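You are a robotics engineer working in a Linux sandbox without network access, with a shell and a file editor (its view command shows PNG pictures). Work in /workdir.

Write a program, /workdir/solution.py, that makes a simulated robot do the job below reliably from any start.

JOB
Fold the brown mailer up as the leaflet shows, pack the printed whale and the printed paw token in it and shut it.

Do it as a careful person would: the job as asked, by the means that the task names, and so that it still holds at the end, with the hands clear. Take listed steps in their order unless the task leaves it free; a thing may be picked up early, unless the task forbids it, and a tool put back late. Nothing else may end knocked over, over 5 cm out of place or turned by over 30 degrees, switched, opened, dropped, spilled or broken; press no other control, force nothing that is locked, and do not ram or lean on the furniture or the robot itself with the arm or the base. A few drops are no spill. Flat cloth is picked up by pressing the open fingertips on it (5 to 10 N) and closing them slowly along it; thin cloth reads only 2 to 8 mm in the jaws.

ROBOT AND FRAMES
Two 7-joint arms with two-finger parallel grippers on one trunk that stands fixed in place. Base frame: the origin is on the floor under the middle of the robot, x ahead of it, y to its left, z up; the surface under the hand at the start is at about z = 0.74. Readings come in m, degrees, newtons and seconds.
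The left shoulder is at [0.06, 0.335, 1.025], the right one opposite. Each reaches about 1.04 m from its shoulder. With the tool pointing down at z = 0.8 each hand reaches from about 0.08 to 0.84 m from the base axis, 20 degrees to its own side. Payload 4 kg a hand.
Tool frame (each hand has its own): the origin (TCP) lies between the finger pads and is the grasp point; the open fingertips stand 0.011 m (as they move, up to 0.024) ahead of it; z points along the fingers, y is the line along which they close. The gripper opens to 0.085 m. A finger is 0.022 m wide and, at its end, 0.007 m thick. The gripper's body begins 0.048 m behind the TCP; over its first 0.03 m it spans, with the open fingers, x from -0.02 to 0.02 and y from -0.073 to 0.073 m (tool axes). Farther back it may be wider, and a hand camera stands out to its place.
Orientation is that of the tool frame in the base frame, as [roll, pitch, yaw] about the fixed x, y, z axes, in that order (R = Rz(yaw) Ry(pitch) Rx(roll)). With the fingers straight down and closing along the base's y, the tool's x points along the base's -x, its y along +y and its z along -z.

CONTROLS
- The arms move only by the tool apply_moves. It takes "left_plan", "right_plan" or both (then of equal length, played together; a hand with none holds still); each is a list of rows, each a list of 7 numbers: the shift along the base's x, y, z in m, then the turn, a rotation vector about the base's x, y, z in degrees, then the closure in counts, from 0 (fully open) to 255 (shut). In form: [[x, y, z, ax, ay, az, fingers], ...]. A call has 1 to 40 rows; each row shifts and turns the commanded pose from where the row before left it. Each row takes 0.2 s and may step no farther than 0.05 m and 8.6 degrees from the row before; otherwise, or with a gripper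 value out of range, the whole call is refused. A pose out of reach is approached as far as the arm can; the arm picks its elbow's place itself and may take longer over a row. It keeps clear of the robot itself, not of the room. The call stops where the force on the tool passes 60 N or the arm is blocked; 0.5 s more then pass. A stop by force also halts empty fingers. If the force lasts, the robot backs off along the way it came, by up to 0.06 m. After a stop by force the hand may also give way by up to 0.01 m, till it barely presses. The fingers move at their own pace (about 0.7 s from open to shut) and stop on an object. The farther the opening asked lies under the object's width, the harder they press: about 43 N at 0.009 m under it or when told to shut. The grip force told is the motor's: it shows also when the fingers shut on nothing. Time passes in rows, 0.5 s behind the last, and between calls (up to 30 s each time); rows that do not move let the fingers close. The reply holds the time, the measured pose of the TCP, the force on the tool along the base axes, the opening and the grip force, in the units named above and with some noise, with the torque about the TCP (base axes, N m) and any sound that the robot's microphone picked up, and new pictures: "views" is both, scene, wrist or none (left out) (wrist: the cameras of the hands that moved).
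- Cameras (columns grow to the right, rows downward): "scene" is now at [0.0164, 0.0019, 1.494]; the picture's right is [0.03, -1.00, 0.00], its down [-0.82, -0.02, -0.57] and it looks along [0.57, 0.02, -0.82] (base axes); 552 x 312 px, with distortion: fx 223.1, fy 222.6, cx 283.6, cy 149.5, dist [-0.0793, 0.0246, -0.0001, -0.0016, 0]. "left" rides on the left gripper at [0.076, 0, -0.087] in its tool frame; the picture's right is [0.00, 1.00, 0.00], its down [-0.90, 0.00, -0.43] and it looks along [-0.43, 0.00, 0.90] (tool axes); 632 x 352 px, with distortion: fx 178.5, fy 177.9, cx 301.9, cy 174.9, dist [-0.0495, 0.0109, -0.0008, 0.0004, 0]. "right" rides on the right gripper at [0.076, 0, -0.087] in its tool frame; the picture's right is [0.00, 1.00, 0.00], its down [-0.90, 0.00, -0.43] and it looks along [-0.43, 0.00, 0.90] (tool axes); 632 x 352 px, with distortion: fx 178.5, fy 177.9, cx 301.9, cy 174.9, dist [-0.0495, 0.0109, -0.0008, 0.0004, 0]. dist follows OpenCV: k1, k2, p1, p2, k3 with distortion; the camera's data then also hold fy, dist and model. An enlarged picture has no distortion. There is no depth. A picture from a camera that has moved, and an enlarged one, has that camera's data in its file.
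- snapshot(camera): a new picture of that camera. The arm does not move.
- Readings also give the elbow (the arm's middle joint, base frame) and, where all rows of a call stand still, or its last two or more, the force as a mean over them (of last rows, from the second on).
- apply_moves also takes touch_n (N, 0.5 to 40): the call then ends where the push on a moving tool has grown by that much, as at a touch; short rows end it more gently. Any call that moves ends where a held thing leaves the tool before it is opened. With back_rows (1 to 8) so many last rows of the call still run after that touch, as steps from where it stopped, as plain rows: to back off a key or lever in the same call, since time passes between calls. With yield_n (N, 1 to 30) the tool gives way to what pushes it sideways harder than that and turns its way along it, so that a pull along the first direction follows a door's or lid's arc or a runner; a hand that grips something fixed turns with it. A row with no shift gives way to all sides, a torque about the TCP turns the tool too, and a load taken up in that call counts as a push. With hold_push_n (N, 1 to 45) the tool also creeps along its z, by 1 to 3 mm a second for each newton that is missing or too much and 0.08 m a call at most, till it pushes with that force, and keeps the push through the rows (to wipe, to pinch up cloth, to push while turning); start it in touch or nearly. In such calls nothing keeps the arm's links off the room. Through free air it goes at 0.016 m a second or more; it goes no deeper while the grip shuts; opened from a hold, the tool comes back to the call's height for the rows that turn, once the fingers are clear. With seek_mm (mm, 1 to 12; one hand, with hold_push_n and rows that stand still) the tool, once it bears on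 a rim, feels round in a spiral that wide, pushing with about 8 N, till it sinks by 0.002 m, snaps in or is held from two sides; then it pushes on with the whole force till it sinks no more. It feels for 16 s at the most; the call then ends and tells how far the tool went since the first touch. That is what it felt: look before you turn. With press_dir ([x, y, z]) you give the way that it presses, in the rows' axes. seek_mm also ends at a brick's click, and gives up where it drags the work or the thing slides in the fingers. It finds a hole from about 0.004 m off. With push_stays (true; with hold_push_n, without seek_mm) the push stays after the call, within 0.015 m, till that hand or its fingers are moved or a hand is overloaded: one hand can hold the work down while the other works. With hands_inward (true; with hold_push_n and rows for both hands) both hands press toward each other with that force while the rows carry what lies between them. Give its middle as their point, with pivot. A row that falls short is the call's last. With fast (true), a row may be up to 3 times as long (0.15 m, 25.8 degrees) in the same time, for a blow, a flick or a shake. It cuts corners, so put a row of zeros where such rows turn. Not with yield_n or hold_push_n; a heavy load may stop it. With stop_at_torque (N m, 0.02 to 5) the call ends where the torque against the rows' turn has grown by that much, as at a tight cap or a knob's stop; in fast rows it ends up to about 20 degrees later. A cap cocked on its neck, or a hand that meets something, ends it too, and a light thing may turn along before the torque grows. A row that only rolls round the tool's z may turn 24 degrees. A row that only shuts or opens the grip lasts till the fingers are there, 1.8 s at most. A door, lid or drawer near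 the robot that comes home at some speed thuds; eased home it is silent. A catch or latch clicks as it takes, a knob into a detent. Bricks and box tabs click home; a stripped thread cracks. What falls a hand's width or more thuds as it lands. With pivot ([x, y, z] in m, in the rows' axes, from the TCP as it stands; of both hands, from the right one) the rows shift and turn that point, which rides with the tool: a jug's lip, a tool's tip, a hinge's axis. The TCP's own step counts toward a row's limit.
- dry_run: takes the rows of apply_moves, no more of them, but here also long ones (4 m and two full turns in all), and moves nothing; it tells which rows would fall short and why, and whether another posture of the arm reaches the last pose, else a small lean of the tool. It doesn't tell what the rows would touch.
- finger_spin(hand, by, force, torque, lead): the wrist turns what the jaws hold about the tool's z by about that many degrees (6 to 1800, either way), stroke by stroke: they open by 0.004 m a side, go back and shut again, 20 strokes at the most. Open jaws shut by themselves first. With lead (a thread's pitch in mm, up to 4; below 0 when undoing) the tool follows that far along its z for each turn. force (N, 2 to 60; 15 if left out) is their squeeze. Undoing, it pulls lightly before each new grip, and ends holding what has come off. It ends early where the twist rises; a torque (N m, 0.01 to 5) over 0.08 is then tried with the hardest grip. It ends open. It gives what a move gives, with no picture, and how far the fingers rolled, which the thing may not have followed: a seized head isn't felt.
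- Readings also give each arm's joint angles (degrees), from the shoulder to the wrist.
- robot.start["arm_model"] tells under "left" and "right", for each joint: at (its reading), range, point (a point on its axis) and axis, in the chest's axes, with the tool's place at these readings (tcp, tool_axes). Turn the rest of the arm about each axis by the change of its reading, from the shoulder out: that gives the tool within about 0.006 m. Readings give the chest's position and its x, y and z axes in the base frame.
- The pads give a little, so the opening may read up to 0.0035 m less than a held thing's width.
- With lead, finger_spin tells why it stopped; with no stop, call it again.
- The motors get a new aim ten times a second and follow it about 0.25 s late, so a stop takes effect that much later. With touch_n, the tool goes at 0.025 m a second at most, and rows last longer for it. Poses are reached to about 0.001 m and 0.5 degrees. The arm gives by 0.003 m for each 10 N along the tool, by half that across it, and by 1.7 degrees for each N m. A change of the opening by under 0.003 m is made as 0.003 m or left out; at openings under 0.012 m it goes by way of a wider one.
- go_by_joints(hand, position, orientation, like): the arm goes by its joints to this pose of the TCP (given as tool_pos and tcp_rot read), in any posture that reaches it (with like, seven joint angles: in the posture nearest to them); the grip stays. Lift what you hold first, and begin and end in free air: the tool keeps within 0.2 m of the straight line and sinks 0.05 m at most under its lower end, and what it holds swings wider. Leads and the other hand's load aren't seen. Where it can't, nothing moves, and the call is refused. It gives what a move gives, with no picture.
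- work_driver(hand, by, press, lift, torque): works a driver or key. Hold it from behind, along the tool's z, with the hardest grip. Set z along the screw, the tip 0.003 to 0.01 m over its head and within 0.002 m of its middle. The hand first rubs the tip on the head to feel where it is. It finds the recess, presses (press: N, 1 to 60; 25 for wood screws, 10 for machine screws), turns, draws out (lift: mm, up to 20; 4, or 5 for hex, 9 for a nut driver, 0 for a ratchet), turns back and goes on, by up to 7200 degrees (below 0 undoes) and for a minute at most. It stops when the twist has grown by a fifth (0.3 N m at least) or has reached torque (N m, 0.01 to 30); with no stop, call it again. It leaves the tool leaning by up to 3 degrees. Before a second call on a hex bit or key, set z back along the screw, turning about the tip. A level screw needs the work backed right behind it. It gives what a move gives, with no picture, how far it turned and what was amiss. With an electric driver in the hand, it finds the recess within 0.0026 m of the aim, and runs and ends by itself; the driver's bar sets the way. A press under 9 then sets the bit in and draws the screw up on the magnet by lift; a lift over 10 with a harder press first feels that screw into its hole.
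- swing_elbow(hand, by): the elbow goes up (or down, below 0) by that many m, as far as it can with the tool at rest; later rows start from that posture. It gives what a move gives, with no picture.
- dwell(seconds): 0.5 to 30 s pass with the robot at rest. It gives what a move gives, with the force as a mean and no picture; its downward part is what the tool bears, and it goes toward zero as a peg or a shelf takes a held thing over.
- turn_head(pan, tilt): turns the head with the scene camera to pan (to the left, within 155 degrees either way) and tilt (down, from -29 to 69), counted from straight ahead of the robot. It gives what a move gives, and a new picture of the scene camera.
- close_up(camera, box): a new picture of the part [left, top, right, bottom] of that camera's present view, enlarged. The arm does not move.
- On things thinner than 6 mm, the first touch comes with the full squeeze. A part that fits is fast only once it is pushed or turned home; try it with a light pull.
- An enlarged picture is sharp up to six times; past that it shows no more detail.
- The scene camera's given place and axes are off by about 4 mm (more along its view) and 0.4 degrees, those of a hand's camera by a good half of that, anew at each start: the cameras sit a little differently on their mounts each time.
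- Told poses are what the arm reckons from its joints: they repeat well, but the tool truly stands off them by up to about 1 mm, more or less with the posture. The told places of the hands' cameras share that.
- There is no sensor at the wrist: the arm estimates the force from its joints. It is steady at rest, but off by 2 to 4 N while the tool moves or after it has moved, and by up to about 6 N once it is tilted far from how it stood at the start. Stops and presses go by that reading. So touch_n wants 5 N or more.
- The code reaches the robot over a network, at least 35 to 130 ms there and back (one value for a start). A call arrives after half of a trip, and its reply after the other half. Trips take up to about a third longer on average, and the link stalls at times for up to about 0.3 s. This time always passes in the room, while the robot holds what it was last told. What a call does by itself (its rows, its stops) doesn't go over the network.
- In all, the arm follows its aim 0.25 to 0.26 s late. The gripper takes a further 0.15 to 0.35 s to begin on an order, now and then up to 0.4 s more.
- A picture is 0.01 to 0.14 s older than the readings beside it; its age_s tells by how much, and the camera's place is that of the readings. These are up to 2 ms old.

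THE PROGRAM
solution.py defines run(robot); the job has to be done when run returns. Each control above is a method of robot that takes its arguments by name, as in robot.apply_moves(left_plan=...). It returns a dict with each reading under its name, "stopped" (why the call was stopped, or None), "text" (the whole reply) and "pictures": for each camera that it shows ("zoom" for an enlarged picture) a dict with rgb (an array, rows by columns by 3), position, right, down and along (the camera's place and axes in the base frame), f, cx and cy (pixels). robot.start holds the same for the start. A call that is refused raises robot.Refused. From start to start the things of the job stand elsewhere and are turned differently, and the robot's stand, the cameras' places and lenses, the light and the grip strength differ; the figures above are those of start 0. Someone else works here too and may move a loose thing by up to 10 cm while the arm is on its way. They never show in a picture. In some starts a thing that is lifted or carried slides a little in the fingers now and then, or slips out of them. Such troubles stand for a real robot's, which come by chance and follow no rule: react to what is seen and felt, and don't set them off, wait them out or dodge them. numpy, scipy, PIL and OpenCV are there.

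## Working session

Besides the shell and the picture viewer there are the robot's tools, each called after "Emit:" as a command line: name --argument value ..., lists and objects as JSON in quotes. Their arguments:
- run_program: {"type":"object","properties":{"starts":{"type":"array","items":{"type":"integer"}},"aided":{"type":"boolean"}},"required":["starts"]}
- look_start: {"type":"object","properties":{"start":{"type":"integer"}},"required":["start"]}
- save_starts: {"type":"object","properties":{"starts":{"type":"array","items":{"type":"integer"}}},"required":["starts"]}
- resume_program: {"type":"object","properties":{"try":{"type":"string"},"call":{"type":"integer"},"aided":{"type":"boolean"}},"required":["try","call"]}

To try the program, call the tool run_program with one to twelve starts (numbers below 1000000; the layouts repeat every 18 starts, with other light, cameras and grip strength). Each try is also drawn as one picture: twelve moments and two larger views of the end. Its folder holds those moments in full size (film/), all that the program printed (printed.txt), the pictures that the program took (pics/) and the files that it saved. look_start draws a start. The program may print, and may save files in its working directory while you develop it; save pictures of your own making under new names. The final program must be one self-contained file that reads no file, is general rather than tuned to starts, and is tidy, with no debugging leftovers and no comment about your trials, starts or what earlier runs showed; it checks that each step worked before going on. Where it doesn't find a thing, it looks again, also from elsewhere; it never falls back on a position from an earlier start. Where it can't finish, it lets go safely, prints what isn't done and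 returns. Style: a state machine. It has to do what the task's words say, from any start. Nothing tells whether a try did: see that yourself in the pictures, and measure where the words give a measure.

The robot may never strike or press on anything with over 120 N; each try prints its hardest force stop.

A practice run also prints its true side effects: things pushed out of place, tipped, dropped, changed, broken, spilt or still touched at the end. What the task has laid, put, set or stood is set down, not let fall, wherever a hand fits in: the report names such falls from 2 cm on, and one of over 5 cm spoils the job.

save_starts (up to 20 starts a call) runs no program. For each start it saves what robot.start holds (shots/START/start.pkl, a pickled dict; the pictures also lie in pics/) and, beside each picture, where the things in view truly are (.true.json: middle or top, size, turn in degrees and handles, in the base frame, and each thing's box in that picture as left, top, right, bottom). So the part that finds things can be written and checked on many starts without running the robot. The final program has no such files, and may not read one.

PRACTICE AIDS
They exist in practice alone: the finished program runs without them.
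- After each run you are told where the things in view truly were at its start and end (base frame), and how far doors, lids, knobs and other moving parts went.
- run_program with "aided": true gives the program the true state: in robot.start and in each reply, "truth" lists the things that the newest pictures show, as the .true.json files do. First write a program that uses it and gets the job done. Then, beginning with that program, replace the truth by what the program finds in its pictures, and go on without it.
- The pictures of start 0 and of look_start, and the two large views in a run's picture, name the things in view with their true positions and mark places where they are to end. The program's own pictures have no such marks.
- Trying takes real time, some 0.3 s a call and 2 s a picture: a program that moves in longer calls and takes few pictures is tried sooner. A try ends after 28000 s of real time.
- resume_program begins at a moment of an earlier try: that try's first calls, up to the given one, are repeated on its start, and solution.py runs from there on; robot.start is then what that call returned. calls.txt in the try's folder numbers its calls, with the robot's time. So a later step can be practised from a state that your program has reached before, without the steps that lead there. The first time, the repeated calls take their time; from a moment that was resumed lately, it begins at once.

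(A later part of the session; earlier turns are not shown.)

```bash
cd /workdir; cat src/a_geo.py src/b_arms.py
```

```text
"""Folds the flat brown mailer, packs the whale and the paw token in it and shuts it.

Lengths are in mm and angles in degrees. Work poses are given in the mailer's frame: the origin
lies on the table under the middle of the floor panel, u points to the lid, v to the left, z up.
"""
import re
from functools import lru_cache
from typing import NamedTuple

import cv2
import numpy as np
from scipy.optimize import least_squares
from scipy.spatial.transform import Rotation


class Trouble(Exception):
    """A step went wrong; the state machine backs off, looks and tries again."""


class Slipped(Trouble):
    """The thing that was carried left the fingers."""


# ---------------------------------------------------------------------------------- geometry

UP = np.array([0.0, 0.0, 1.0])


def unit(v):
    return np.asarray(v, float) / np.linalg.norm(v)


def cs(angle):
    return np.cos(np.radians(angle)), np.sin(np.radians(angle))


def wrap(angle):
    return (angle + 180) % 360 - 180


def rotation(axis, angle):
    return Rotation.from_rotvec(unit(axis) * angle, degrees=True).as_matrix()


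def turn_between(start, end):
    """The rotation vector that takes one orientation to the other."""
    return Rotation.from_matrix(end @ start.T).as_rotvec(degrees=True)


def blend(start, end, share):
    return Rotation.from_rotvec(turn_between(start, end) * share, degrees=True).as_matrix() @ start


class Pose(NamedTuple):
    """Place and axes of a TCP, and the opening of its fingers."""
    p: np.ndarray
    R: np.ndarray
    gap: float = 0

    def shifted(self, u=0, v=0, z=0, back=0):
        return self._replace(p=self.p + (u, v, z) - back * self.R[:, 2])

    def opened(self, gap):
        return self._replace(gap=gap)

    def turned(self, axis, angle, pivot):
        turn = rotation(axis, angle)
        return Pose(turn @ (self.p - pivot) + pivot, turn @ self.R, self.gap)


class Frame(NamedTuple):
    """A level frame on the table, given in the robot's base frame."""
    x: float
    y: float
    z: float
    yaw: float = 0

    def to_base(self, points):
        return np.asarray(points, float) @ rotation(UP, self.yaw).T + self[:3]

    def to_local(self, points):
        return (np.asarray(points, float) - self[:3]) @ rotation(UP, self.yaw)

    def pose_to_base(self, pose):
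        return Pose(self.to_base(pose.p), rotation(UP, self.yaw) @ pose.R, pose.gap)

    def pose_to_local(self, pose):
        return Pose(self.to_local(pose.p), rotation(UP, -self.yaw) @ pose.R, pose.gap)

    def distance(self, other):
        return np.hypot(self.x - other.x, self.y - other.y)


# ------------------------------------------------------------------------------------ mailer

CARD = 3.0
WALL_TOP = 62.4
SIDES = {1: 'left', -1: 'right'}


class Panel(NamedTuple):
    """A convex piece of the flat blank, hinged to its parent."""
    parent: str
    hinge: tuple
    outward: tuple
    outline: np.ndarray


def lay_out_blank():
    panels = {}

    def add(name, parent, hinge, outward, outline):
        panels[name] = Panel(parent, hinge, outward, np.array(outline, float))

    def mirrored(half):
        return half + [(u, -v) for u, v in half[::-1]]

    add('floor', '', (0, 0), (1, 0), mirrored([(-49, 83), (49, 83)]))
    add('front', 'floor', (-49, 0), (-1, 0), mirrored([(-49, 80), (-107.8, 80)]))
    add('back', 'floor', (49, 0), (1, 0), mirrored([(49, 80), (108, 80)]))
    add('lid', 'back', (108, 0), (1, 0), mirrored([(108, 72), (202.5, 72)]))
    add('tuck', 'lid', (202.5, 0), (1, 0), mirrored([(202.5, 67), (236, 67), (249.3, 61.3), (255.2, 48)]))
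    ear = [(52, 80), (106, 80), (104.6, 99), (90.4, 124.6), (56, 124.6), (52, 120)]
    for s, side in SIDES.items():
        for name, parent, hinge, outline in (
                ('front ear', 'front', 80, [(-u, v) for u, v in ear]),
                ('back ear', 'back', 80, ear),
                ('outer', 'floor', 83, [(-50.3, 83), (50.3, 83), (50.3, 142.4), (-50.3, 142.4)]),
                ('top', f'{side} outer', 142.4, [(-46.4, 142.4), (46.4, 142.4), (46.4, 149), (-46.4, 149)]),
                ('inner', f'{side} top', 149, [(-46.4, 149), (46.4, 149), (43, 206.3), (-43, 206.3)]),
                ('wing', 'lid', 72, [(110, 72), (196.5, 72), (178.5, 121.7), (149.5, 121.7),
                                     (124.3, 100.5), (114.8, 87)])):
            add(f'{side} {name}', parent, (0, s * hinge), (0, s), [(u, s * v) for u, v in outline])
    return panels


PANELS = lay_out_blank()
FLAT = {name: 0.0 for name, panel in PANELS.items() if panel.parent}
TRAY = {**FLAT, 'front': 90, 'back': 89,
        **{f'{side} {name}': 90 for side in SIDES.values()
           for name in ('front ear', 'back ear', 'outer', 'top', 'inner')}}


def placed(name, folds):
    """Turn and shift that take a point of the flat blank to its place on the folded panel."""
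    panel = PANELS[name]
    if not panel.parent:
        return np.eye(3), np.zeros(3)
    R, t = placed(panel.parent, folds)
    hinge = np.array([*panel.hinge, CARD / 2])
    fold = rotation((panel.outward[1], -panel.outward[0], 0), folds.get(name, 0))
    return R @ fold, t + R @ (hinge - fold @ hinge)


def outer_face(name, folds, u, v):
    R, t = placed(name, folds)
    return R @ (u, v, 0) + t


def outside(outline, points):
    """How far points lie outside a convex outline; below zero inside."""
    along = np.roll(outline, -1, 0) - outline
    normals = along[:, ::-1] * (1, -1) / np.linalg.norm(along, axis=1)[:, None]
    normals *= -np.sign(((outline.mean(0) - outline) * normals).sum())
    return (points[:, :2] @ normals.T - (outline * normals).sum(1)).max(1)


# ----------------------------------------------------------------------------------- fingers

FULL_GAP = 85.3


def tool_axes(z, x):
    z = unit(z)
    x = unit(np.asarray(x, float) - z * (z @ x))
    return np.column_stack([x, np.cross(z, x), z])


def from_front(slope=90, yaw=0):
    """Fingers pointing ahead and down by the slope, the camera on the robot's side."""
    return rotation(UP, yaw) @ tool_axes((cs(slope)[0], 0, -cs(slope)[1]), (-1, 0, 0))


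def from_side(s, slope, skew=0):
    """Fingers pointing in from side s and down by the slope, the camera on top."""
    return rotation(UP, s * (90 + skew)) @ from_front(180 - slope)


def edgewise(s, slope):
    """Fingers pointing in from side s and down by the slope, one finger above the other."""
    return tool_axes((0, -s * cs(slope)[0], -cs(slope)[1]), (-1, 0, 0))


def finger_length(gap):
    """How far the fingertips stand ahead of the TCP."""
    return np.sqrt(56.4 ** 2 - (gap / 2 - 5.5) ** 2) - 31.9


def tips_at(point, R, gap=0, aside=0):
    """The pose whose fingertips have their middle (or a point aside of it) at the point."""
    return Pose(np.asarray(point, float) - R @ (0, aside, finger_length(gap)), R, gap)


@lru_cache(maxsize=None)
def finger_skin(gap):
    """Points on the pads and on the ribs behind them, in tool axes."""
    def block(*spans):
        axes = [np.linspace(low, high, int(high - low) + 1) for low, high in spans]
        points = np.stack(np.meshgrid(*axes), -1).reshape(-1, 3)
        return points[((points == points.min(0)) | (points == points.max(0))).any(1)]

    rib = block((-7, 7), (7, 9.3), (-42, -5.2))
    rib[:, 1] -= 0.094 * (rib[:, 2] + 5.2)
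    finger = np.vstack([block((-11, 11), (0, 7), (-37.5, 0)), rib]) + (0, gap / 2, finger_length(gap))
    return np.vstack([finger, finger * (1, -1, 1)])


def resting(pose, height=CARD):
    """The pose raised or lowered till the fingers' lowest point is at this height."""
    lowest = (finger_skin(round(pose.gap)) @ pose.R[2]).min() + pose.p[2]
    return pose.shifted(z=height - lowest)


def pushing(name, folds, u, v, R, gap=0, finger=0):
    """The pose whose fingertips (or one finger, +1 or -1) touch a panel's outer face at u, v."""
    panel_axes, origin = placed(name, folds)
    pose = tips_at(outer_face(name, folds, u, v), R, gap, finger * (gap / 2 + 3.5))
    skin = finger_skin(round(gap))
    skin = (skin[skin[:, 1] * finger >= 0] @ R.T + pose.p - origin) @ panel_axes
    depth = skin[outside(PANELS[name].outline, skin) <= 0, 2].max()
    return pose._replace(p=pose.p - depth * panel_axes[:, 2])


# -------------------------------------------------------------------------------------- arms

class Link:
    """The calls to the robot, its last readings and the frame that poses are given in."""

    def __init__(self, robot):
        self.robot = robot
        self.reading = dict(robot.start)
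        self.frame = Frame(450, 0, 740)
        self.clicks = 0

    def call(self, control, **arguments):
        try:
            reply = getattr(self.robot, control)(**arguments)
        except self.robot.Refused as refusal:
            raise Trouble(f'{control} was refused: {refusal}') from None
        self.reading.update(reply)
        self.clicks += bool(re.search('heard:.*click', reply['text']))
        return reply

    def wait(self, seconds):
        self.call('dwell', seconds=seconds)


class Hand:
    """One arm: turns poses into rows and keeps track of the pose that it was last told."""

    PARK_JOINTS = [-70, 65, -75, 100, 5, 62, 95]

    def __init__(self, link, side):
        self.link, self.side, self.name = link, side, SIDES[side]
        self.aim = self.measured()
        self.carrying = False

    def read(self, what):
        return self.link.reading[f'{self.name}_{what}']

    @property
    def width(self):
        return self.read('grip_width') * 1000

    @property
    def pose(self):
        return self.link.frame.pose_to_local(self.aim)

    def measured(self):
        R = Rotation.from_euler('xyz', self.read('tcp_rot'), degrees=True).as_matrix()
        return Pose(np.array(self.read('tool_pos')) * 1000, R, self.width)

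    def resync(self):
        self.aim = self.measured().opened(self.aim.gap)

    def track(self, targets, step, turn):
        """The poses, one a row, that lead in straight lines through the targets."""
        poses, start = [], self.aim
        for end in targets:
            rows = max(np.linalg.norm(end.p - start.p) / step,
                       np.linalg.norm(turn_between(start.R, end.R)) / turn)
            rows = max(1, int(np.ceil(rows - 1e-6)))
            poses += [Pose(start.p + (end.p - start.p) * k / rows, blend(start.R, end.R, k / rows),
                           end.gap) for k in range(1, rows + 1)]
            start = end
        return poses

    def move(self, *poses, step=40, turn=8, still=0, **options):
        """Goes through the poses and stays for some rows. Returns True if a touch ended it."""
        targets = [self.link.frame.pose_to_base(pose) for pose in poses]
        track = self.track(targets + targets[-1:] * still, step, turn)
        while track:
            rows = [[*((end.p - start.p) / 1000).tolist(), *turn_between(start.R, end.R).tolist(),
                     float(np.clip(255 * (1 - end.gap / FULL_GAP), 0, 255))]
                    for start, end in zip([self.aim] + track, track[:40])]
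            reply = self.link.call('apply_moves', **{f'{self.name}_plan': rows}, **options)
            stop = reply['stopped'] or ''
            row = re.search(r'in row (\d+)', stop)
            done = int(row[1]) if row else len(rows)
            self.aim = track[done - 1]
            short = re.search(r'short by ([\d.]+) m and ([\d.]+) degrees', reply['text'])
            if short and (float(short[1]) > 0.004 or float(short[2]) > 4):
                self.resync()
                raise Trouble(f'the {self.name} hand cannot reach its pose')
            if stop or 'hold_push_n' in options:
                self.resync()
            if 'as much as was asked' in stop:
                return True
            if 'held thing left' in stop:
                if self.carrying:
                    raise Slipped(f'the thing left the {self.name} hand')
                # Loose card that springs off a finger reads as a lost grip: go on.
                track = self.track(track[done - 1:], 48, 8.4)
            elif stop:
                raise Trouble(stop)
            else:
                track = track[done:]
        return False

    def grip(self, gap, still=3):
        self.move(self.pose.opened(gap), still=still)

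    def lift(self, height, back=0):
        """Goes off the work into free air, where the measured pose is the told one again."""
        self.move(self.pose.shifted(z=height, back=back), step=12, still=1)
        self.resync()

    def feel_down(self, pose, depth=10):
        """Lowers the hand till it touches, at most by the depth below the pose."""
        self.move(pose.shifted(z=6), still=1)
        return self.move(pose.shifted(z=-depth), step=2, touch_n=6)

    def press(self, force, rows=6, **options):
        self.move(self.pose, still=rows, hold_push_n=force, press_dir=[0, 0, -1], **options)

    def hold_down(self, pose, force=35):
        """Pins the mailer to the table; the push stays till this hand moves again."""
        if not self.feel_down(pose):
            raise Trouble(f'the {self.name} hand finds nothing to hold down')
        self.press(force, push_stays=True)

    def by_joints(self, pose):
        pose = self.link.frame.pose_to_base(pose)
        angles = Rotation.from_matrix(pose.R).as_euler('xyz', degrees=True)
        self.link.call('go_by_joints', hand=self.name, position=(pose.p / 1000).tolist(),
                       orientation=angles.tolist(), like=self.PARK_JOINTS)
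        self.resync()

    def lookout(self):
        """The pose beside the mailer from which the hand's camera sees all of it."""
        return tips_at((0, self.side * 300, 200), from_side(self.side, 32), 60)

    def park(self, *via):
        self.move(*via, self.lookout(), still=2)
        self.resync()
```

```bash
cd /workdir; cat src/d_moves.py
```

```text
# ----------------------------------------------------------------------------------- folding

class Folder:
    """The handwork on the mailer. Each piece of it starts and ends with both hands parked."""

    def __init__(self, link, hands, eyes):
        self.link, self.hands, self.eyes = link, hands, eyes
        self.left, self.right = hands[1], hands[-1]

    @property
    def folds(self):
        return self.eyes.folds

    @staticmethod
    def way_in(hand, gap):
        """From the lookout to above the floor, in front of the standing lid."""
        s = hand.side
        return [tips_at((-30, 180 * s, 170), from_side(s, 70), gap),
                tips_at((-25, 40 * s, 120), from_front(84), gap)]

    def leave_tray(self, hand):
        hand.lift(100)
        hand.park(*self.way_in(hand, hand.aim.gap)[::-1])

    def slide(self, goal):
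        """Drags the mailer to the goal under the open fingertips."""
        hand, start = self.left, self.link.frame
        turn = goal.yaw - start.yaw
        pose = resting(tips_at((0, 0, 0), from_front(82, max(0, -turn) - start.yaw), 85))
        hand.move(self.way_in(hand, 85)[0], pose.shifted(z=100), pose.shifted(z=30), still=2)
        if not self.eyes.still_there(hand):
            return self.leave_tray(hand)
        hand.move(pose.shifted(z=6), still=1)
        hand.move(pose.shifted(z=-8), step=4, still=1)
        # The card lags behind the fingertips by about a tenth of the way.
        self.link.frame = Frame(*(np.array(start) + 1.12 * (np.array(goal) - start)))
        hand.move(pose.shifted(z=-8), step=10, turn=2, still=1)
        self.link.frame = goal
        self.leave_tray(hand)

    # The front and back walls are raised with the front wall over the table's edge.

    @staticmethod
    def behind_lid(s, angle):
        """The fingertips behind the tuck flap, with the back wall at this angle."""
        return pushing('tuck', {'back': angle}, 226, 50 * s, from_side(s, 31.6, -10))

    def hold_floor(self):
        pose = resting(tips_at((22, 0, 0), edgewise(-1, 62)))
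        self.right.move(pose.shifted(z=90), pose.shifted(z=25))
        self.right.hold_down(pose)

    def lift_lid(self):
        """Tips the blank on the table's edge to get a finger under the lid, and creases it up."""
        left, right = self.left, self.right
        under = resting(tips_at((226, 50, 0), from_side(1, 31.6, -10)), 4)
        v = np.clip(-self.link.frame.y - 10, -50, 50)
        lever = resting(tips_at((-88, v, 0), from_front(45), 60))
        left.move(under.shifted(8, 60, 60), under.shifted(8, 60, 6))
        right.move(tips_at((-30, -120, 150), from_front(80, -30), 60), lever.shifted(z=70),
                   lever.shifted(z=6))
        right.move(lever.shifted(z=-11), step=3, still=1)
        left.move(under, step=15)
        right.move(lever.shifted(z=15), step=4)
        right.move(lever.shifted(z=60))
        self.hold_floor()
        left.move(*[self.behind_lid(1, a) for a in (15, 22, 30, 40, 50, 60, 74)], still=1)
        left.move(*[self.behind_lid(1, a) for a in (60, 45, 30, 22)], still=1)
        left.park(left.pose.shifted(0, 130, 30))
        right.lift(80)
        right.park()

    def raise_front(self):
        """Lifts the front wall from below and folds it well past upright, for it springs back."""
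        left, right = self.left, self.right
        R, v = from_front(55), np.clip(20 - self.link.frame.y, 0, 55)

        def lifting(angle):
            edge = outer_face('front', {'front': angle}, -107.5, v)
            return tips_at(edge + 16 * R[:, 2] + 11 * R[:, 0], R)

        def folding(angle):
            return pushing('front', {'front': angle}, -91, v, R)

        now = self.folds['front']
        path = [lifting(a) for a in (-3, 5, 15, 25, 35, 45) if a > now - 25]
        path += [folding(a) for a in (55, 65, 80, 95, 110, 125, 136, 145) if a > min(now - 25, 50)]
        way = [tips_at((0, 190, 150), from_front(90, 45)), tips_at((-90, v + 50, 100), from_front(70))]
        self.hold_floor()
        left.move(*way, path[0].shifted(-15, 0, 35))
        left.move(path[0].shifted(-15), path[0], step=15)
        left.move(*path[1:], still=1)
        self.link.wait(15)
        left.move(*[folding(a) for a in (125, 110, 95, 80, 65)], still=1)
        left.park(left.pose.shifted(z=60), *way[::-1])
        right.lift(80)
        right.park()

    def raise_back(self):
        """Leans the lid over the floor, then walks the fingertips down to the back wall."""
        left, right = self.left, self.right
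        high, low = from_side(1, 31.6, -10), tool_axes((-0.35, -0.55, -0.76), (0, -1, 1))

        def folding(angle, u, v, share):
            panel = 'tuck' if u > 203 else 'lid' if u > 108 else 'back'
            return pushing(panel, {'back': angle}, u, v, blend(high, low, share))

        pin = resting(tips_at((0, -165, 0), from_side(-1, 65), 70))
        right.move(pin.shifted(z=30))
        right.hold_down(pin)
        start = max(self.folds['back'] - 12, 6)
        path = [self.behind_lid(1, a) for a in np.linspace(start, 100, 9)]
        left.move(path[0].shifted(0, 130, 30), *path, still=1)
        left.move(*[folding(*at) for at in (
            (110, 226, 50, 0.3), (120, 215, 45, 0.6), (125, 190, 40, 1), (128, 160, 30, 1),
            (130, 130, 25, 1), (130, 94, 20, 1), (139, 94, 20, 1), (148, 94, 20, 1))], still=1)
        self.link.wait(15)
        left.move(*[folding(*at) for at in (
            (135, 94, 20, 1), (120, 100, 20, 1), (105, 130, 25, 1), (92, 180, 40, 1),
            (80, 215, 50, 0.6))], self.behind_lid(1, 65), still=1)
        left.park(left.pose.shifted(v=130))
        right.lift(60)
        right.park()

    # From here on the mailer stands wholly on the table.

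    def pin_floor(self, hand):
        pose = resting(tips_at((-8, 25 * hand.side, 0), from_front(86), 40))
        hand.move(*self.way_in(hand, 40), pose.shifted(z=80), pose.shifted(z=20))
        hand.hold_down(pose)

    def fold_ears(self, s):
        """Folds both ears of one side in, against their walls and back."""
        hand, holder = self.hands[s], self.hands[-s]
        self.pin_floor(holder)
        for wall, end in (('back', 1), ('front', -1)):
            ear = f'{SIDES[s]} {wall} ear'

            def folding(angle):
                R = from_side(s, 40, -end * np.interp(angle, (0, 60, 160), (8, 5, -14)))
                return resting(pushing(ear, {wall: 87, ear: angle}, 62 * end, 111 * s, R), 6.5)

            path = [folding(a) for a in (-25, 0, 20, 40, 60, 80, 100, 120, 140, 168)]
            hand.move(path[0].shifted(0, 35 * s, 45), path[0].shifted(0, 35 * s, 15), *path, still=30)
            hand.move(*path[-2:3:-1], path[4].shifted(0, 35 * s, 15), still=1)
        tidy = tips_at((0, 70 * s, 14), from_side(s, 40), 36)
        hand.move(tidy.shifted(0, 50 * s, 5), tidy, tidy.shifted(0, 50 * s, 5), step=15, still=1)
        hand.park()
        self.leave_tray(holder)

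    def square_back(self):
        """Pushes the back wall upright again, so that its ears lie within the side walls."""
        hand, holder = self.right, self.left
        self.pin_floor(holder)
        start = min(self.folds['back'] - 15, 60)
        path = [self.behind_lid(-1, a) for a in np.linspace(start, 94, 5)]
        hand.move(path[0].shifted(0, -110, 20), *path, still=5)
        hand.move(*[self.behind_lid(-1, a) for a in (85, 75, 65)], step=4, still=1)
        hand.park(hand.pose.shifted(v=-130))
        self.leave_tray(holder)

    def roll_side(self, s):
        """Raises a side wall, rolls it over the ears and presses its tabs into their slots."""
        hand, holder = self.hands[s], self.hands[-s]
        outer, top, inner = (f'{SIDES[s]} {name}' for name in ('outer', 'top', 'inner'))

        def rolling(wall, roll=11, lean=58, gap=0):
            over = min(90, max(roll / 2, roll - 10))
            return pushing(inner, {outer: wall, top: over, inner: roll - over}, -15, 191 * s,
                           edgewise(s, 90 - lean), gap, -s if gap else 0)

        def pinching(angle, reach, height, clear):
            inside = outer_face(inner, {outer: 90, top: 90, inner: angle}, -5, s * (149 + reach))
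            span = inside - (-5, s * (84.5 + clear), height)
            lean = np.degrees(np.arctan2(span[2], abs(span[1])))
            return tips_at(inside - span / 2, edgewise(s, 90 - lean), np.linalg.norm(span))

        def astride(gap, height):
            return tips_at((-5, s * (84.7 - max(gap, 10) / 2), height), from_front(), gap)

        # The holder takes the front wall and tips the tray, which lifts the flap off the table.
        around = tips_at((-54, -28 * s, 37), from_side(-s, 60), 64)
        held = tips_at((-49, -28 * s, 37), from_side(-s, 60)).shifted(back=-0.5)
        under = resting(tips_at((-15, 191 * s, 0), edgewise(s, 32)), 4)
        hand.move(under.shifted(z=150, back=20), under.shifted(0, 32 * s, 48), under.shifted(0, 32 * s, 8))
        holder.move(around.shifted(z=110, back=20), around.shifted(back=50), around)
        holder.move(held, step=3, still=4)
        holder.move(held.turned((s, 0, 0), 10, np.array([0, -84 * s, 0])), turn=2, still=1)
        hand.move(under, step=12)
        holder.move(held.shifted(z=-1), turn=2, still=1)

        hand.move(*[rolling(a) for a in (10, 20, 30, 45, 60, 75, 90)], still=1)
        hand.move(*[rolling(90, *at) for at in ((12, 58, 8), (20, 56, 30), (30, 52, 55),
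                                                (50, 45, 70), (70, 36, 68), (90, 27, 62))],
                  step=8, still=2)
        hand.move(pinching(15, 40, 33, 2), pinching(30, 40, 28, 0), pinching(45, 42, 23, 0),
                  astride(35, 19), astride(28, 19), step=4, still=2)
        hand.move(astride(24, 20), astride(20, 22), astride(16, 24), step=1.5, still=2)
        hand.move(astride(13, 25), astride(8, 23), step=1.5, still=5)
        hand.move(astride(8, 18), step=1.5, still=2)
        hand.move(astride(8, 13), step=1.5, still=2)
        hand.grip(30)
        on_top = tips_at((-5, 78.5 * s, WALL_TOP), from_front())
        hand.move(on_top.shifted(z=12).opened(30))
        hand.grip(0, still=4)
        hand.feel_down(on_top)
        hand.press(30, rows=8)
        hand.lift(60)
        hand.park(tips_at((-30, 170 * s, 150), from_front(90, 30 * s)))
        holder.grip(40)
        holder.lift(20, back=70)
        holder.park()

    # The lid's flaps.

    def hold_lid(self):
        around = tips_at((50, -51, 100), from_side(-1, 20)).opened(50)
        self.right.move(around.shifted(back=130), around, still=1)
        self.right.grip(0, still=5)

    def release_lid(self):
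        self.right.grip(40)
        self.right.lift(0, back=110)
        self.right.park()

    def hold_rim(self):
        """The left hand pins the tray by its side wall, outside the way of the lid."""
        pose = tips_at((-2, 88.5, 61.4), from_side(-1, 108.5), 70)
        self.left.move(*[tips_at((-10, 230, 200), from_front(90, yaw), 70) for yaw in (90, 180, 270)],
                       pose.shifted(z=10, back=50))
        self.left.hold_down(pose, 40)

    def release_rim(self):
        self.left.lift(40, back=20)
        self.left.park(*[tips_at((-10, 230, 200), from_front(90, yaw), 70) for yaw in (270, 180, 90)])

    def fold_tuck(self):
        """Creases the tuck flap only briefly: its spring is what holds the lid shut."""
        def folding(angle):
            return pushing('tuck', {**TRAY, 'tuck': angle}, 238, -15, from_front())

        way = [tips_at((0, 190, 260), from_side(1, 70)), tips_at((50, 20, 260), from_front())]
        self.hold_lid()
        self.left.move(*way, folding(-20).shifted(z=60), folding(-20))
        self.left.move(*[folding(a) for a in (0, 20, 40, 60, 80, 100, 138)], still=1)
        self.left.move(*[folding(a) for a in (100, 80, 60, 40)], still=1)
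        self.left.lift(40)
        self.left.park(*way[::-1])
        self.release_lid()

    def fold_wing(self, s):
        """Folds a wing in so far that it springs back to just inside square."""
        hand, wing = self.hands[s], f'{SIDES[s]} wing'
        most, give = (163, 0) if s > 0 else (160, 9)

        def folding(angle):
            R = from_side(s, 20, -np.interp(angle, (0, 60, 160), (8, 5, -16)))
            lid = give * cs(angle)[0] * (angle > 5)
            return pushing(wing, {**TRAY, 'lid': lid, wing: angle}, 156, 108 * s, R)

        self.hold_lid() if s > 0 else self.hold_rim()
        path = [folding(a) for a in (-25, 0, 20, 40, 60, 80, 100, 120, most)]
        hand.move(path[0].shifted(-20, 65 * s, 60), path[0].shifted(0, 45 * s, 10), *path, still=30)
        hand.move(*path[-2:3:-1], path[4].shifted(0, 45 * s, 10), still=1)
        hand.park()
        self.release_lid() if s > 0 else self.release_rim()

    def shut(self):
        """Tips the lid with the jaws astride it, pinches the tuck flap in and pushes it home."""
        hand = self.right

        def astride(angle, down, gap=85):
            on_lid = outer_face('lid', {**TRAY, 'back': 91.3, 'lid': angle}, 202.5 - down, -36)
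            return tips_at(on_lid - (gap / 2, 0, 0), from_side(-1, 90), gap)

        self.hold_rim()
        hand.move(tips_at((0, -170, 260), from_side(-1, 90), 85), astride(-8, 14).shifted(z=70),
                  astride(-8, 14), still=1)
        if hand.move(*[astride(a, 14) for a in (0, 12, 24, 36, 48)], step=8, still=1, touch_n=12):
            raise Trouble('a wing catches on the side wall')
        hand.move(*[astride(48, 14, gap) for gap in (75, 65, 53)], step=3, still=3)
        hand.move(astride(48, 25, 53), astride(48, 36, 53), astride(48, 42, 50), astride(48, 47, 46),
                  step=2, still=3)
        hand.move(*[astride(*at, 46) for at in ((56, 47), (66, 47), (72, 36), (79, 24), (87, 19),
                                                (94, 19))], step=3, still=1)
        self.link.wait(10)
        hand.move(*[astride(a, 19, 46) for a in (90, 85, 80, 70)], step=1, still=1)
        hand.lift(60)
        hand.park()
        self.release_rim()


# ----------------------------------------------------------------------------------- packing

class Packer:
    """Picks the printed things up from the table and sets them down."""

    def __init__(self, link, hands, eyes):
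        self.link, self.hands, self.eyes = link, hands, eyes

    def grip_yaw(self, thing, hand):
        """The hand's yaw for the grip: along the whale, or where the fingers have most room."""
        frame, seen = self.link.frame, self.eyes.things[thing]
        if thing is WHALE:
            return seen.yaw - frame.yaw
        near = frame.to_local(self.eyes.clutter) - frame.to_local(seen.place)

        def room(yaw):
            return clearance(near @ rotation(UP, yaw), [(-22, 22, -66, 66)]) - 0.05 * abs(yaw)

        return max(hand.side * np.arange(0, 180, 15), key=room)

    @staticmethod
    def way_round(hand, now, yaw):
        """Yaws that lead from now to this yaw the way that keeps the last joint within its range."""
        joint = hand.read('joint angles')[6]
        goal = np.clip(wrap(joint - hand.side * (yaw - now)), -168, 168)
        return np.linspace(now, now + hand.side * (joint - goal), 4)

    def pick(self, thing):
        """Grips the thing and lifts it. Returns the hand, now unturned, and the grip's height."""
        frame = self.link.frame
        place = frame.to_local(self.eyes.things[thing].place)
        hand = self.hands[1 if place[1] > 0 else -1]
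        gap, yaw = thing.width + 26, hand.side * 90

        def above(height, yaw):
            return tips_at((*place[:2], height), from_front(90, yaw), gap)

        # Look from above, turn, and look again from close by till the thing is seen to lie still.
        hand.move(above(130, yaw), still=2)
        for height in (70, 40, 40, 40):
            before, place = place, frame.to_local(self.eyes.find_from_hand(thing, hand).place)
            yaws = self.way_round(hand, yaw, self.grip_yaw(thing, hand))
            if hand.pose.p[2] < 80 and np.linalg.norm(place - before) < 4 and abs(yaws[-1] - yaw) < 8:
                break
            yaw = yaws[-1]
            hand.move(*[above(max(height, 80 * (abs(yaw - yaws[0]) > 20)), y) for y in yaws],
                      above(height, yaw), still=2)
            hand.resync()
        else:
            raise Trouble(f'the {thing.name} does not lie still')

        grasp = resting(above(0, yaw)._replace(gap=thing.width), 3).opened(gap)
        if hand.move(grasp.shifted(z=20), grasp, step=5, still=1, touch_n=10):
            raise Trouble(f'the fingers land on the {thing.name}')
        hand.grip(0, still=5)
        if hand.width < 10:
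            raise Trouble(f'the fingers miss the {thing.name}')
        hand.carrying = True
        hand.move(hand.pose.shifted(z=12), step=6)
        return hand, yaw, grasp.p[2]

    @staticmethod
    def set_down(hand, pose):
        """Lowers the thing till it rests and lets go. Returns False if it catches high up."""
        if not hand.move(pose.shifted(z=6), step=5, touch_n=7):
            hand.move(pose.shifted(z=-2), step=2, still=1, touch_n=6)
        if hand.pose.p[2] > pose.p[2] + 20:
            return False
        hand.carrying = False
        hand.grip(hand.width + 9, still=4)
        return True

    def pack(self, thing):
        hand, yaw, height = self.pick(thing)
        u, v = thing.slot
        start = hand.pose
        hand.move(start.shifted(z=20), *[Pose(start.p + 30 * UP, from_front(90, y))
                                         for y in np.linspace(yaw, 30 * hand.side, 4)], step=15)
        hand.move(Pose(np.array([u, 160 * hand.side, height + 85]), from_front(84)), step=25)
        # The hand leans away from the lid, and its links away from the side wall.
        R = rotation((1, 0, 0), 13 * np.sign(v)) @ from_front(84)
        for shift in (0, -7, 7, -13, 13):
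            pose = Pose(np.array([u + shift, v, height + CARD + 2]), R)
            hand.move(hand.pose._replace(p=np.array([*hand.pose.p[:2], height + 85])),
                      pose.shifted(z=80), step=25, still=2)
            if self.set_down(hand, pose):
                break
        else:
            raise Trouble(f'the {thing.name} does not go into the tray')
        hand.lift(100)
        hand.park(*Folder.way_in(hand, hand.aim.gap)[::-1])


def clearance(points, boxes, enough=25):
    """How far the points stay from the boxes (u from, u to, v from, v to); below zero inside."""
    gaps = [np.max([u0 - points[:, 0], points[:, 0] - u1, v0 - points[:, 1], points[:, 1] - v1], 0)
            for u0, u1, v0, v1 in boxes]
    return np.concatenate([[enough], *gaps]).min()
```

```bash
cd /workdir; cat src/e_job.py src/z_hook.py
```

```text
# ----------------------------------------------------------------------------- state machine

OVER_EDGE = 53
EDGE_ROOM = [(-52, 52, -212, 212), (-110, 258, -125, 125), (195, 275, 0, 210)]
BENCH_ROOM = [(-55, 55, -212, 212), (-60, 25, -295, 295), (20, 115, -205, 205)]


class Step(NamedTuple):
    """A state: what it is for, its action, the check that ends it and the folds that it changes."""
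    aim: str
    act: object
    done: object
    creases: dict = {}
    tries: int = 3


class Job:
    def __init__(self, robot):
        self.link = Link(robot)
        self.hands = {s: Hand(self.link, s) for s in SIDES}
        self.eyes = Eyes(self.link, self.hands)
        self.folder = Folder(self.link, self.hands, self.eyes)
        self.packer = Packer(self.link, self.hands, self.eyes)

    def steps(self):
        fold, eyes = self.folder, self.eyes

        def crease(aim, act, **limits):
            names = {name.replace('_', ' '): limit for name, limit in limits.items()}
            return Step(aim, act, lambda: all(eyes.folds[n] >= least for n, (least, _) in names.items()),
                        {n: usual for n, (_, usual) in names.items()})

        def ears(s):
            return crease(f'fold the {SIDES[s]} ears in', lambda: fold.fold_ears(s),
                          **{f'{SIDES[s]}_{wall}_ear': (78, 95) for wall in ('front', 'back')})

        def side(s):
            return crease(f'roll the {SIDES[s]} wall over', lambda: fold.roll_side(s),
                          **{f'{SIDES[s]}_{part}': (80, 90) for part in ('outer', 'top', 'inner')})

        def wing(s):
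            return crease(f'fold the {SIDES[s]} wing in', lambda: fold.fold_wing(s),
                          **{f'{SIDES[s]}_wing': (88, 94)})

        def pack(thing):
            return Step(f'pack the {thing.name}', lambda: self.packer.pack(thing),
                        lambda: eyes.packed(thing), tries=6)

        return [
            Step('find the things', eyes.survey, lambda: len(eyes.things) == len(FINDERS)),
            Step('slide the blank to the edge', lambda: fold.slide(self.edge_stand()),
                 lambda: self.stands_at(self.edge_stand(), 4, 3), tries=6),
            crease('lift the lid', fold.lift_lid, back=(12, 30)),
            crease('raise the front wall', fold.raise_front, front=(78, 85)),
            crease('raise the back wall', fold.raise_back, back=(76, 83)),
            Step('slide the mailer back', lambda: fold.slide(self.bench_stand()),
                 lambda: self.stands_at(self.bench_stand(), 12, 3), tries=6),
            ears(1), ears(-1),
            crease('square the back wall', fold.square_back, back=(80, 84)),
            side(1), side(-1),
            pack(WHALE), pack(TOKEN),
            crease('crease the tuck flap', fold.fold_tuck, tuck=(45, 60)),
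            wing(1), wing(-1),
            crease('shut the lid', fold.shut, lid=(86, 90))]

    def choose_stand(self, x, room, sideways):
        """The place at this x that leaves the most room round the mailer and the hands' lanes."""
        others = np.vstack([self.eyes.clutter, *(seen.cover for seen in self.eyes.things.values())])
        stands = [Frame(x, y, self.link.frame.z) for y in range(-sideways, sideways + 1, 10)]
        return max(stands, key=lambda stand: clearance(stand.to_local(others), room) - 0.05 * abs(stand.y))

    def edge_stand(self):
        return self.choose_stand(self.eyes.edge + OVER_EDGE, EDGE_ROOM, 50)

    def bench_stand(self):
        return self.choose_stand(max(465, self.eyes.edge + 85), BENCH_ROOM, 110)

    def stands_at(self, goal, distance, angle):
        frame = self.link.frame
        return abs(frame.x - goal.x) < distance and abs(frame.y - goal.y) < 16 and abs(frame.yaw) < angle

    def back_off(self):
        """Lets go and takes both hands out of the work, each back along its fingers first."""
        for hand in self.hands.values():
            hand.carrying = False
            hand.resync()
            if hand.read('grip_force') > 5 and hand.width > 0.5:
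                hand.grip(hand.width + 20)
        for hand in self.hands.values():
            if np.linalg.norm(hand.pose.p - hand.lookout().p) > 30:
                hand.lift(0, back=60)
                hand.lift(max(0, 240 - hand.pose.p[2]))
                hand.by_joints(hand.lookout())

    def run(self):
        steps = self.steps()
        state = tries = 0
        while state < len(steps):
            step = steps[state]
            if step.done():
                state, tries = state + 1, 0
                continue
            if tries == step.tries:
                print('Not done:', '; '.join(left.aim for left in steps[state:]))
                return
            tries += 1
            try:
                step.act()
            except Trouble as trouble:
                print(f'{step.aim}: {trouble}')
                self.back_off()
            if step.act != self.eyes.survey:
                self.eyes.look(step.creases)
        print('The mailer is folded, packed and shut.')


def run(robot):
    Job(robot).run()


# ===================== development hook
import pickle, os, sys, time, traceback
np.set_printoptions(precision=1, suppress=True, linewidth=220)
NAMES = {'front wall': 'front', 'back wall': 'back', 'lid': 'lid', 'tuck flap': 'tuck'}
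for _s in ('left', 'right'):
    for _a, _b in (('front ear', 'front ear'), ('back ear', 'back ear'), ('outer wall', 'outer'), ('wall top', 'top'), ('inner wall', 'inner'), ('lid wing', 'wing')):
        NAMES[f'{_s} {_a}'] = f'{_s} {_b}'
def _short(n): return ''.join(w[0] for w in n.split()).upper() if ' ' in n else n[:2].upper()
class _Dev:
    def __init__(s): s.T = {}; s.n = 0; s.log = []; s.pics = []; s.step = ''; s.fresh = set()
    def note(s, r):
        s.fresh = set()
        for t in r.get('truth') or []:
            n = t['name'].replace('brown mailer ', ''); s.T[n] = t; s.fresh.add(n)
    def folds(s): return {NAMES[n]: t['now'] for n, t in s.T.items() if n in NAMES}
    def text(s, fresh=True):
        o = ' '.join(f"{_short(NAMES[n])}={s.T[n]['now']:.0f}" for n in NAMES if n in s.T and abs(s.T[n]['now']) >= 1.5 and (n in s.fresh or not fresh))
        m = s.T.get('brown mailer')
        return o + (f" M({m['centre'][0]*1000:.0f},{m['centre'][1]*1000:.0f},{m['centre'][2]*1000:.0f},{m['yaw']+90:.0f},t{m['tilt']})" if m else '')
    def keep(s, tag, cam, pic, link):
        s.pics.append(dict(tag=tag, step=s.step, cam=cam, n=s.n, pic=pic, T=dict(s.T), fresh=set(s.fresh), folds=s.folds(), frame=tuple(link.frame),
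                           tools={h: (link.reading[h + '_tool_pos'], link.reading[h + '_tcp_rot'], link.reading[h + '_grip_width']) for h in ('left', 'right')}))
    def state(s, eyes):
        f = eyes.link.frame; o = f"#{s.n} t{eyes.link.reading['t']:.0f} {s.step[:22]}:"
        if s.T:
            q = s.folds(); m = s.T['brown mailer']; tf = Frame(m['centre'][0] * 1000, m['centre'][1] * 1000, 740, m['yaw'] + 90)
            o += ' ' + s.text(False) + f" | err {(np.array(f) - tf)[[0, 1, 3]]} " + ' '.join(f"{_short(n)}{eyes.folds[n] - a:+.0f}" for n, a in q.items() if abs(eyes.folds[n] - a) > 4)
            if OPT.get('truth'):
                if f.distance(tf) > 2.5 or abs(f.yaw - tf.yaw) > 1.5: eyes.link.frame = tf
                eyes.folds.update(q)
            for th, n in ((WHALE, 'printed whale'), (TOKEN, 'printed paw token')):
                if n not in s.T: continue
                t = s.T[n]; p = np.array([t['centre'][0] * 1000, t['centre'][1] * 1000, 740])
                if th is WHALE: p[:2] -= 15 * np.array(cs(t['yaw']))
                e = np.linalg.norm(eyes.things[th].place - p) if th in eyes.things else 999
                if e > 8: o += f' {th.name}!{e:.0f}'
                if 'pack' in s.step: o += f" {n[8]}{tf.to_local(np.array(t['centre']) * 1000).round()}y{t['yaw']:.0f}t{t['tilt']}"
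                if OPT.get('truth') and e > 8 and th in eyes.things: eyes.things[th] = eyes.things[th]._replace(place=p)
        else:
            o += ' ' + ' '.join(f"{_short(n)}={a:.0f}" for n, a in eyes.folds.items() if abs(a) > 4) + f" M{np.array(f)[[0, 1, 3]].round()}"
        o = re.sub(r' +', ' ', o + f" fit{getattr(eyes, 'fit', 0):.2f}"); s.log.append(o); s.out(o)
    def out(s, text):
        if OPT.get('print', 1): print(text)
    def save(s):
        open('log.txt', 'w').write('\n'.join(s.log) + '\n')
        pickle.dump(s.pics, open('pics.pkl', 'wb'))
DEV = _Dev()
_call = Link.call
def _logged(self, control, **a):
    r = _call(self, control, **a); DEV.n += 1; DEV.note(r)
    fr = sys._getframe(1); names = []
    while fr and len(names) < 3:
        if fr.f_code.co_name not in ('move', 'call', '<lambda>', 'run', '_logged', '_run', 'act'): names.append(f'{fr.f_code.co_name}:{fr.f_lineno}')
        fr = fr.f_back
    line = f"#{DEV.n} t{r.get('t', 0):.0f} {'<'.join(names[:2])}"
    for h in ('left', 'right'):
        if h + '_plan' in a or a.get('hand') == h:
            p = self.frame.to_local(np.array(r[h + '_tool_pos']) * 1000)
            line += f" {h[0].upper()}{p.round()} F{np.round(r[h + '_force'])} w{r[h + '_grip_width']*1000:.1f} J{np.round(r[h + '_joint angles']).astype(int)}"
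    known = ('t:', 'left_', 'right_', 'chest', 'head', 'truth', 'stops so far')
    if control not in ('close_up', 'snapshot'):
        extra = [l[:170] for l in r['text'].split('\n') if l and not l.startswith(known) and 'joints allow' not in l]
        if extra: line += ' || ' + ' / '.join(extra).replace('the force on the tool changed by as much as was asked; the commanded pose now lies on the row', 'touch')
        if any('reach' in l or 'limit' in l for l in extra): print(re.sub(r' +', ' ', line)[:330])
    DEV.log.append(re.sub(r' +', ' ', line + ' > ' + DEV.text()))
    return r
Link.call = _logged
_view = Eyes.view
def _kept(self, camera, picture, centre):
    DEV.keep(sys._getframe(2).f_code.co_name, camera, picture, self.link); DEV.pics[-1].update(mount=self.mounts[camera], belief=dict(self.folds), centre=np.array(centre), edge=self.edge)
    return _view(self, camera, picture, centre)
Eyes.view = _kept
_look = Eyes.look
def _looked(self, creases):
    n = len(DEV.pics); _look(self, creases); DEV.pics[n]['creases'] = creases; DEV.state(self)
Eyes.look = _looked
_survey = Eyes.survey
def _surveyed(self):
    _survey(self); DEV.state(self); DEV.out(f'edge {self.edge:.1f} z {self.link.frame.z:.1f}')
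Eyes.survey = _surveyed
_steps = Job.steps
def _named(self):
    def wrap_(st):
        def act():
            DEV.step = st.aim; DEV.log.append('== ' + st.aim); st.act()
        if st.aim.startswith('find'): DEV.step = st.aim; return st
        return st._replace(act=act, tries=min(st.tries, OPT.get('tries', 9)) if 'slide' not in st.aim else st.tries)
    out = [wrap_(st) for st in _steps(self)]
    return out[OPT.get('first', 0):OPT.get('last')]
Job.steps = _named
def run(robot):
    DEV.note(robot.start); t0 = time.time()
    try:
        job = Job(robot)
        if 'setup' in OPT: OPT['setup'](job)
        job.run()
    except Exception: print(traceback.format_exc()[-900:])
    finally: DEV.save(); print(f'real {time.time() - t0:.0f}s')
OPT = {}
def resumed(first, last=None, mounts=None, edge=381, folds=None):
    """continue the state machine in a resumed try"""
    def setup(job):
        e, link = job.eyes, job.link
        for cam in ('scene', 'left', 'right'):
            e.wide[cam] = link.call('snapshot', camera=cam)['pictures'][cam], e.tool_pose(cam)
        m = DEV.T['brown mailer']; link.frame = Frame(m['centre'][0] * 1000, m['centre'][1] * 1000, 740, m['yaw'] + 90)
        e.folds.update(folds or {}); e.folds.update(DEV.folds()); e.edge = edge
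        if mounts: e.mounts = {k: np.array(v) for k, v in mounts.items()}
        e.look({})
    _init = Link.__init__
    def init(self, robot):
        _init(self, robot); self.reading.setdefault('pictures', {})
        if 'left_tool_pos' not in self.reading: self.reading.update(robot.dwell(seconds=0.5))
        self.reading['pictures'] = {}
    Link.__init__ = init
    OPT.update(first=first, last=last, setup=setup)
```

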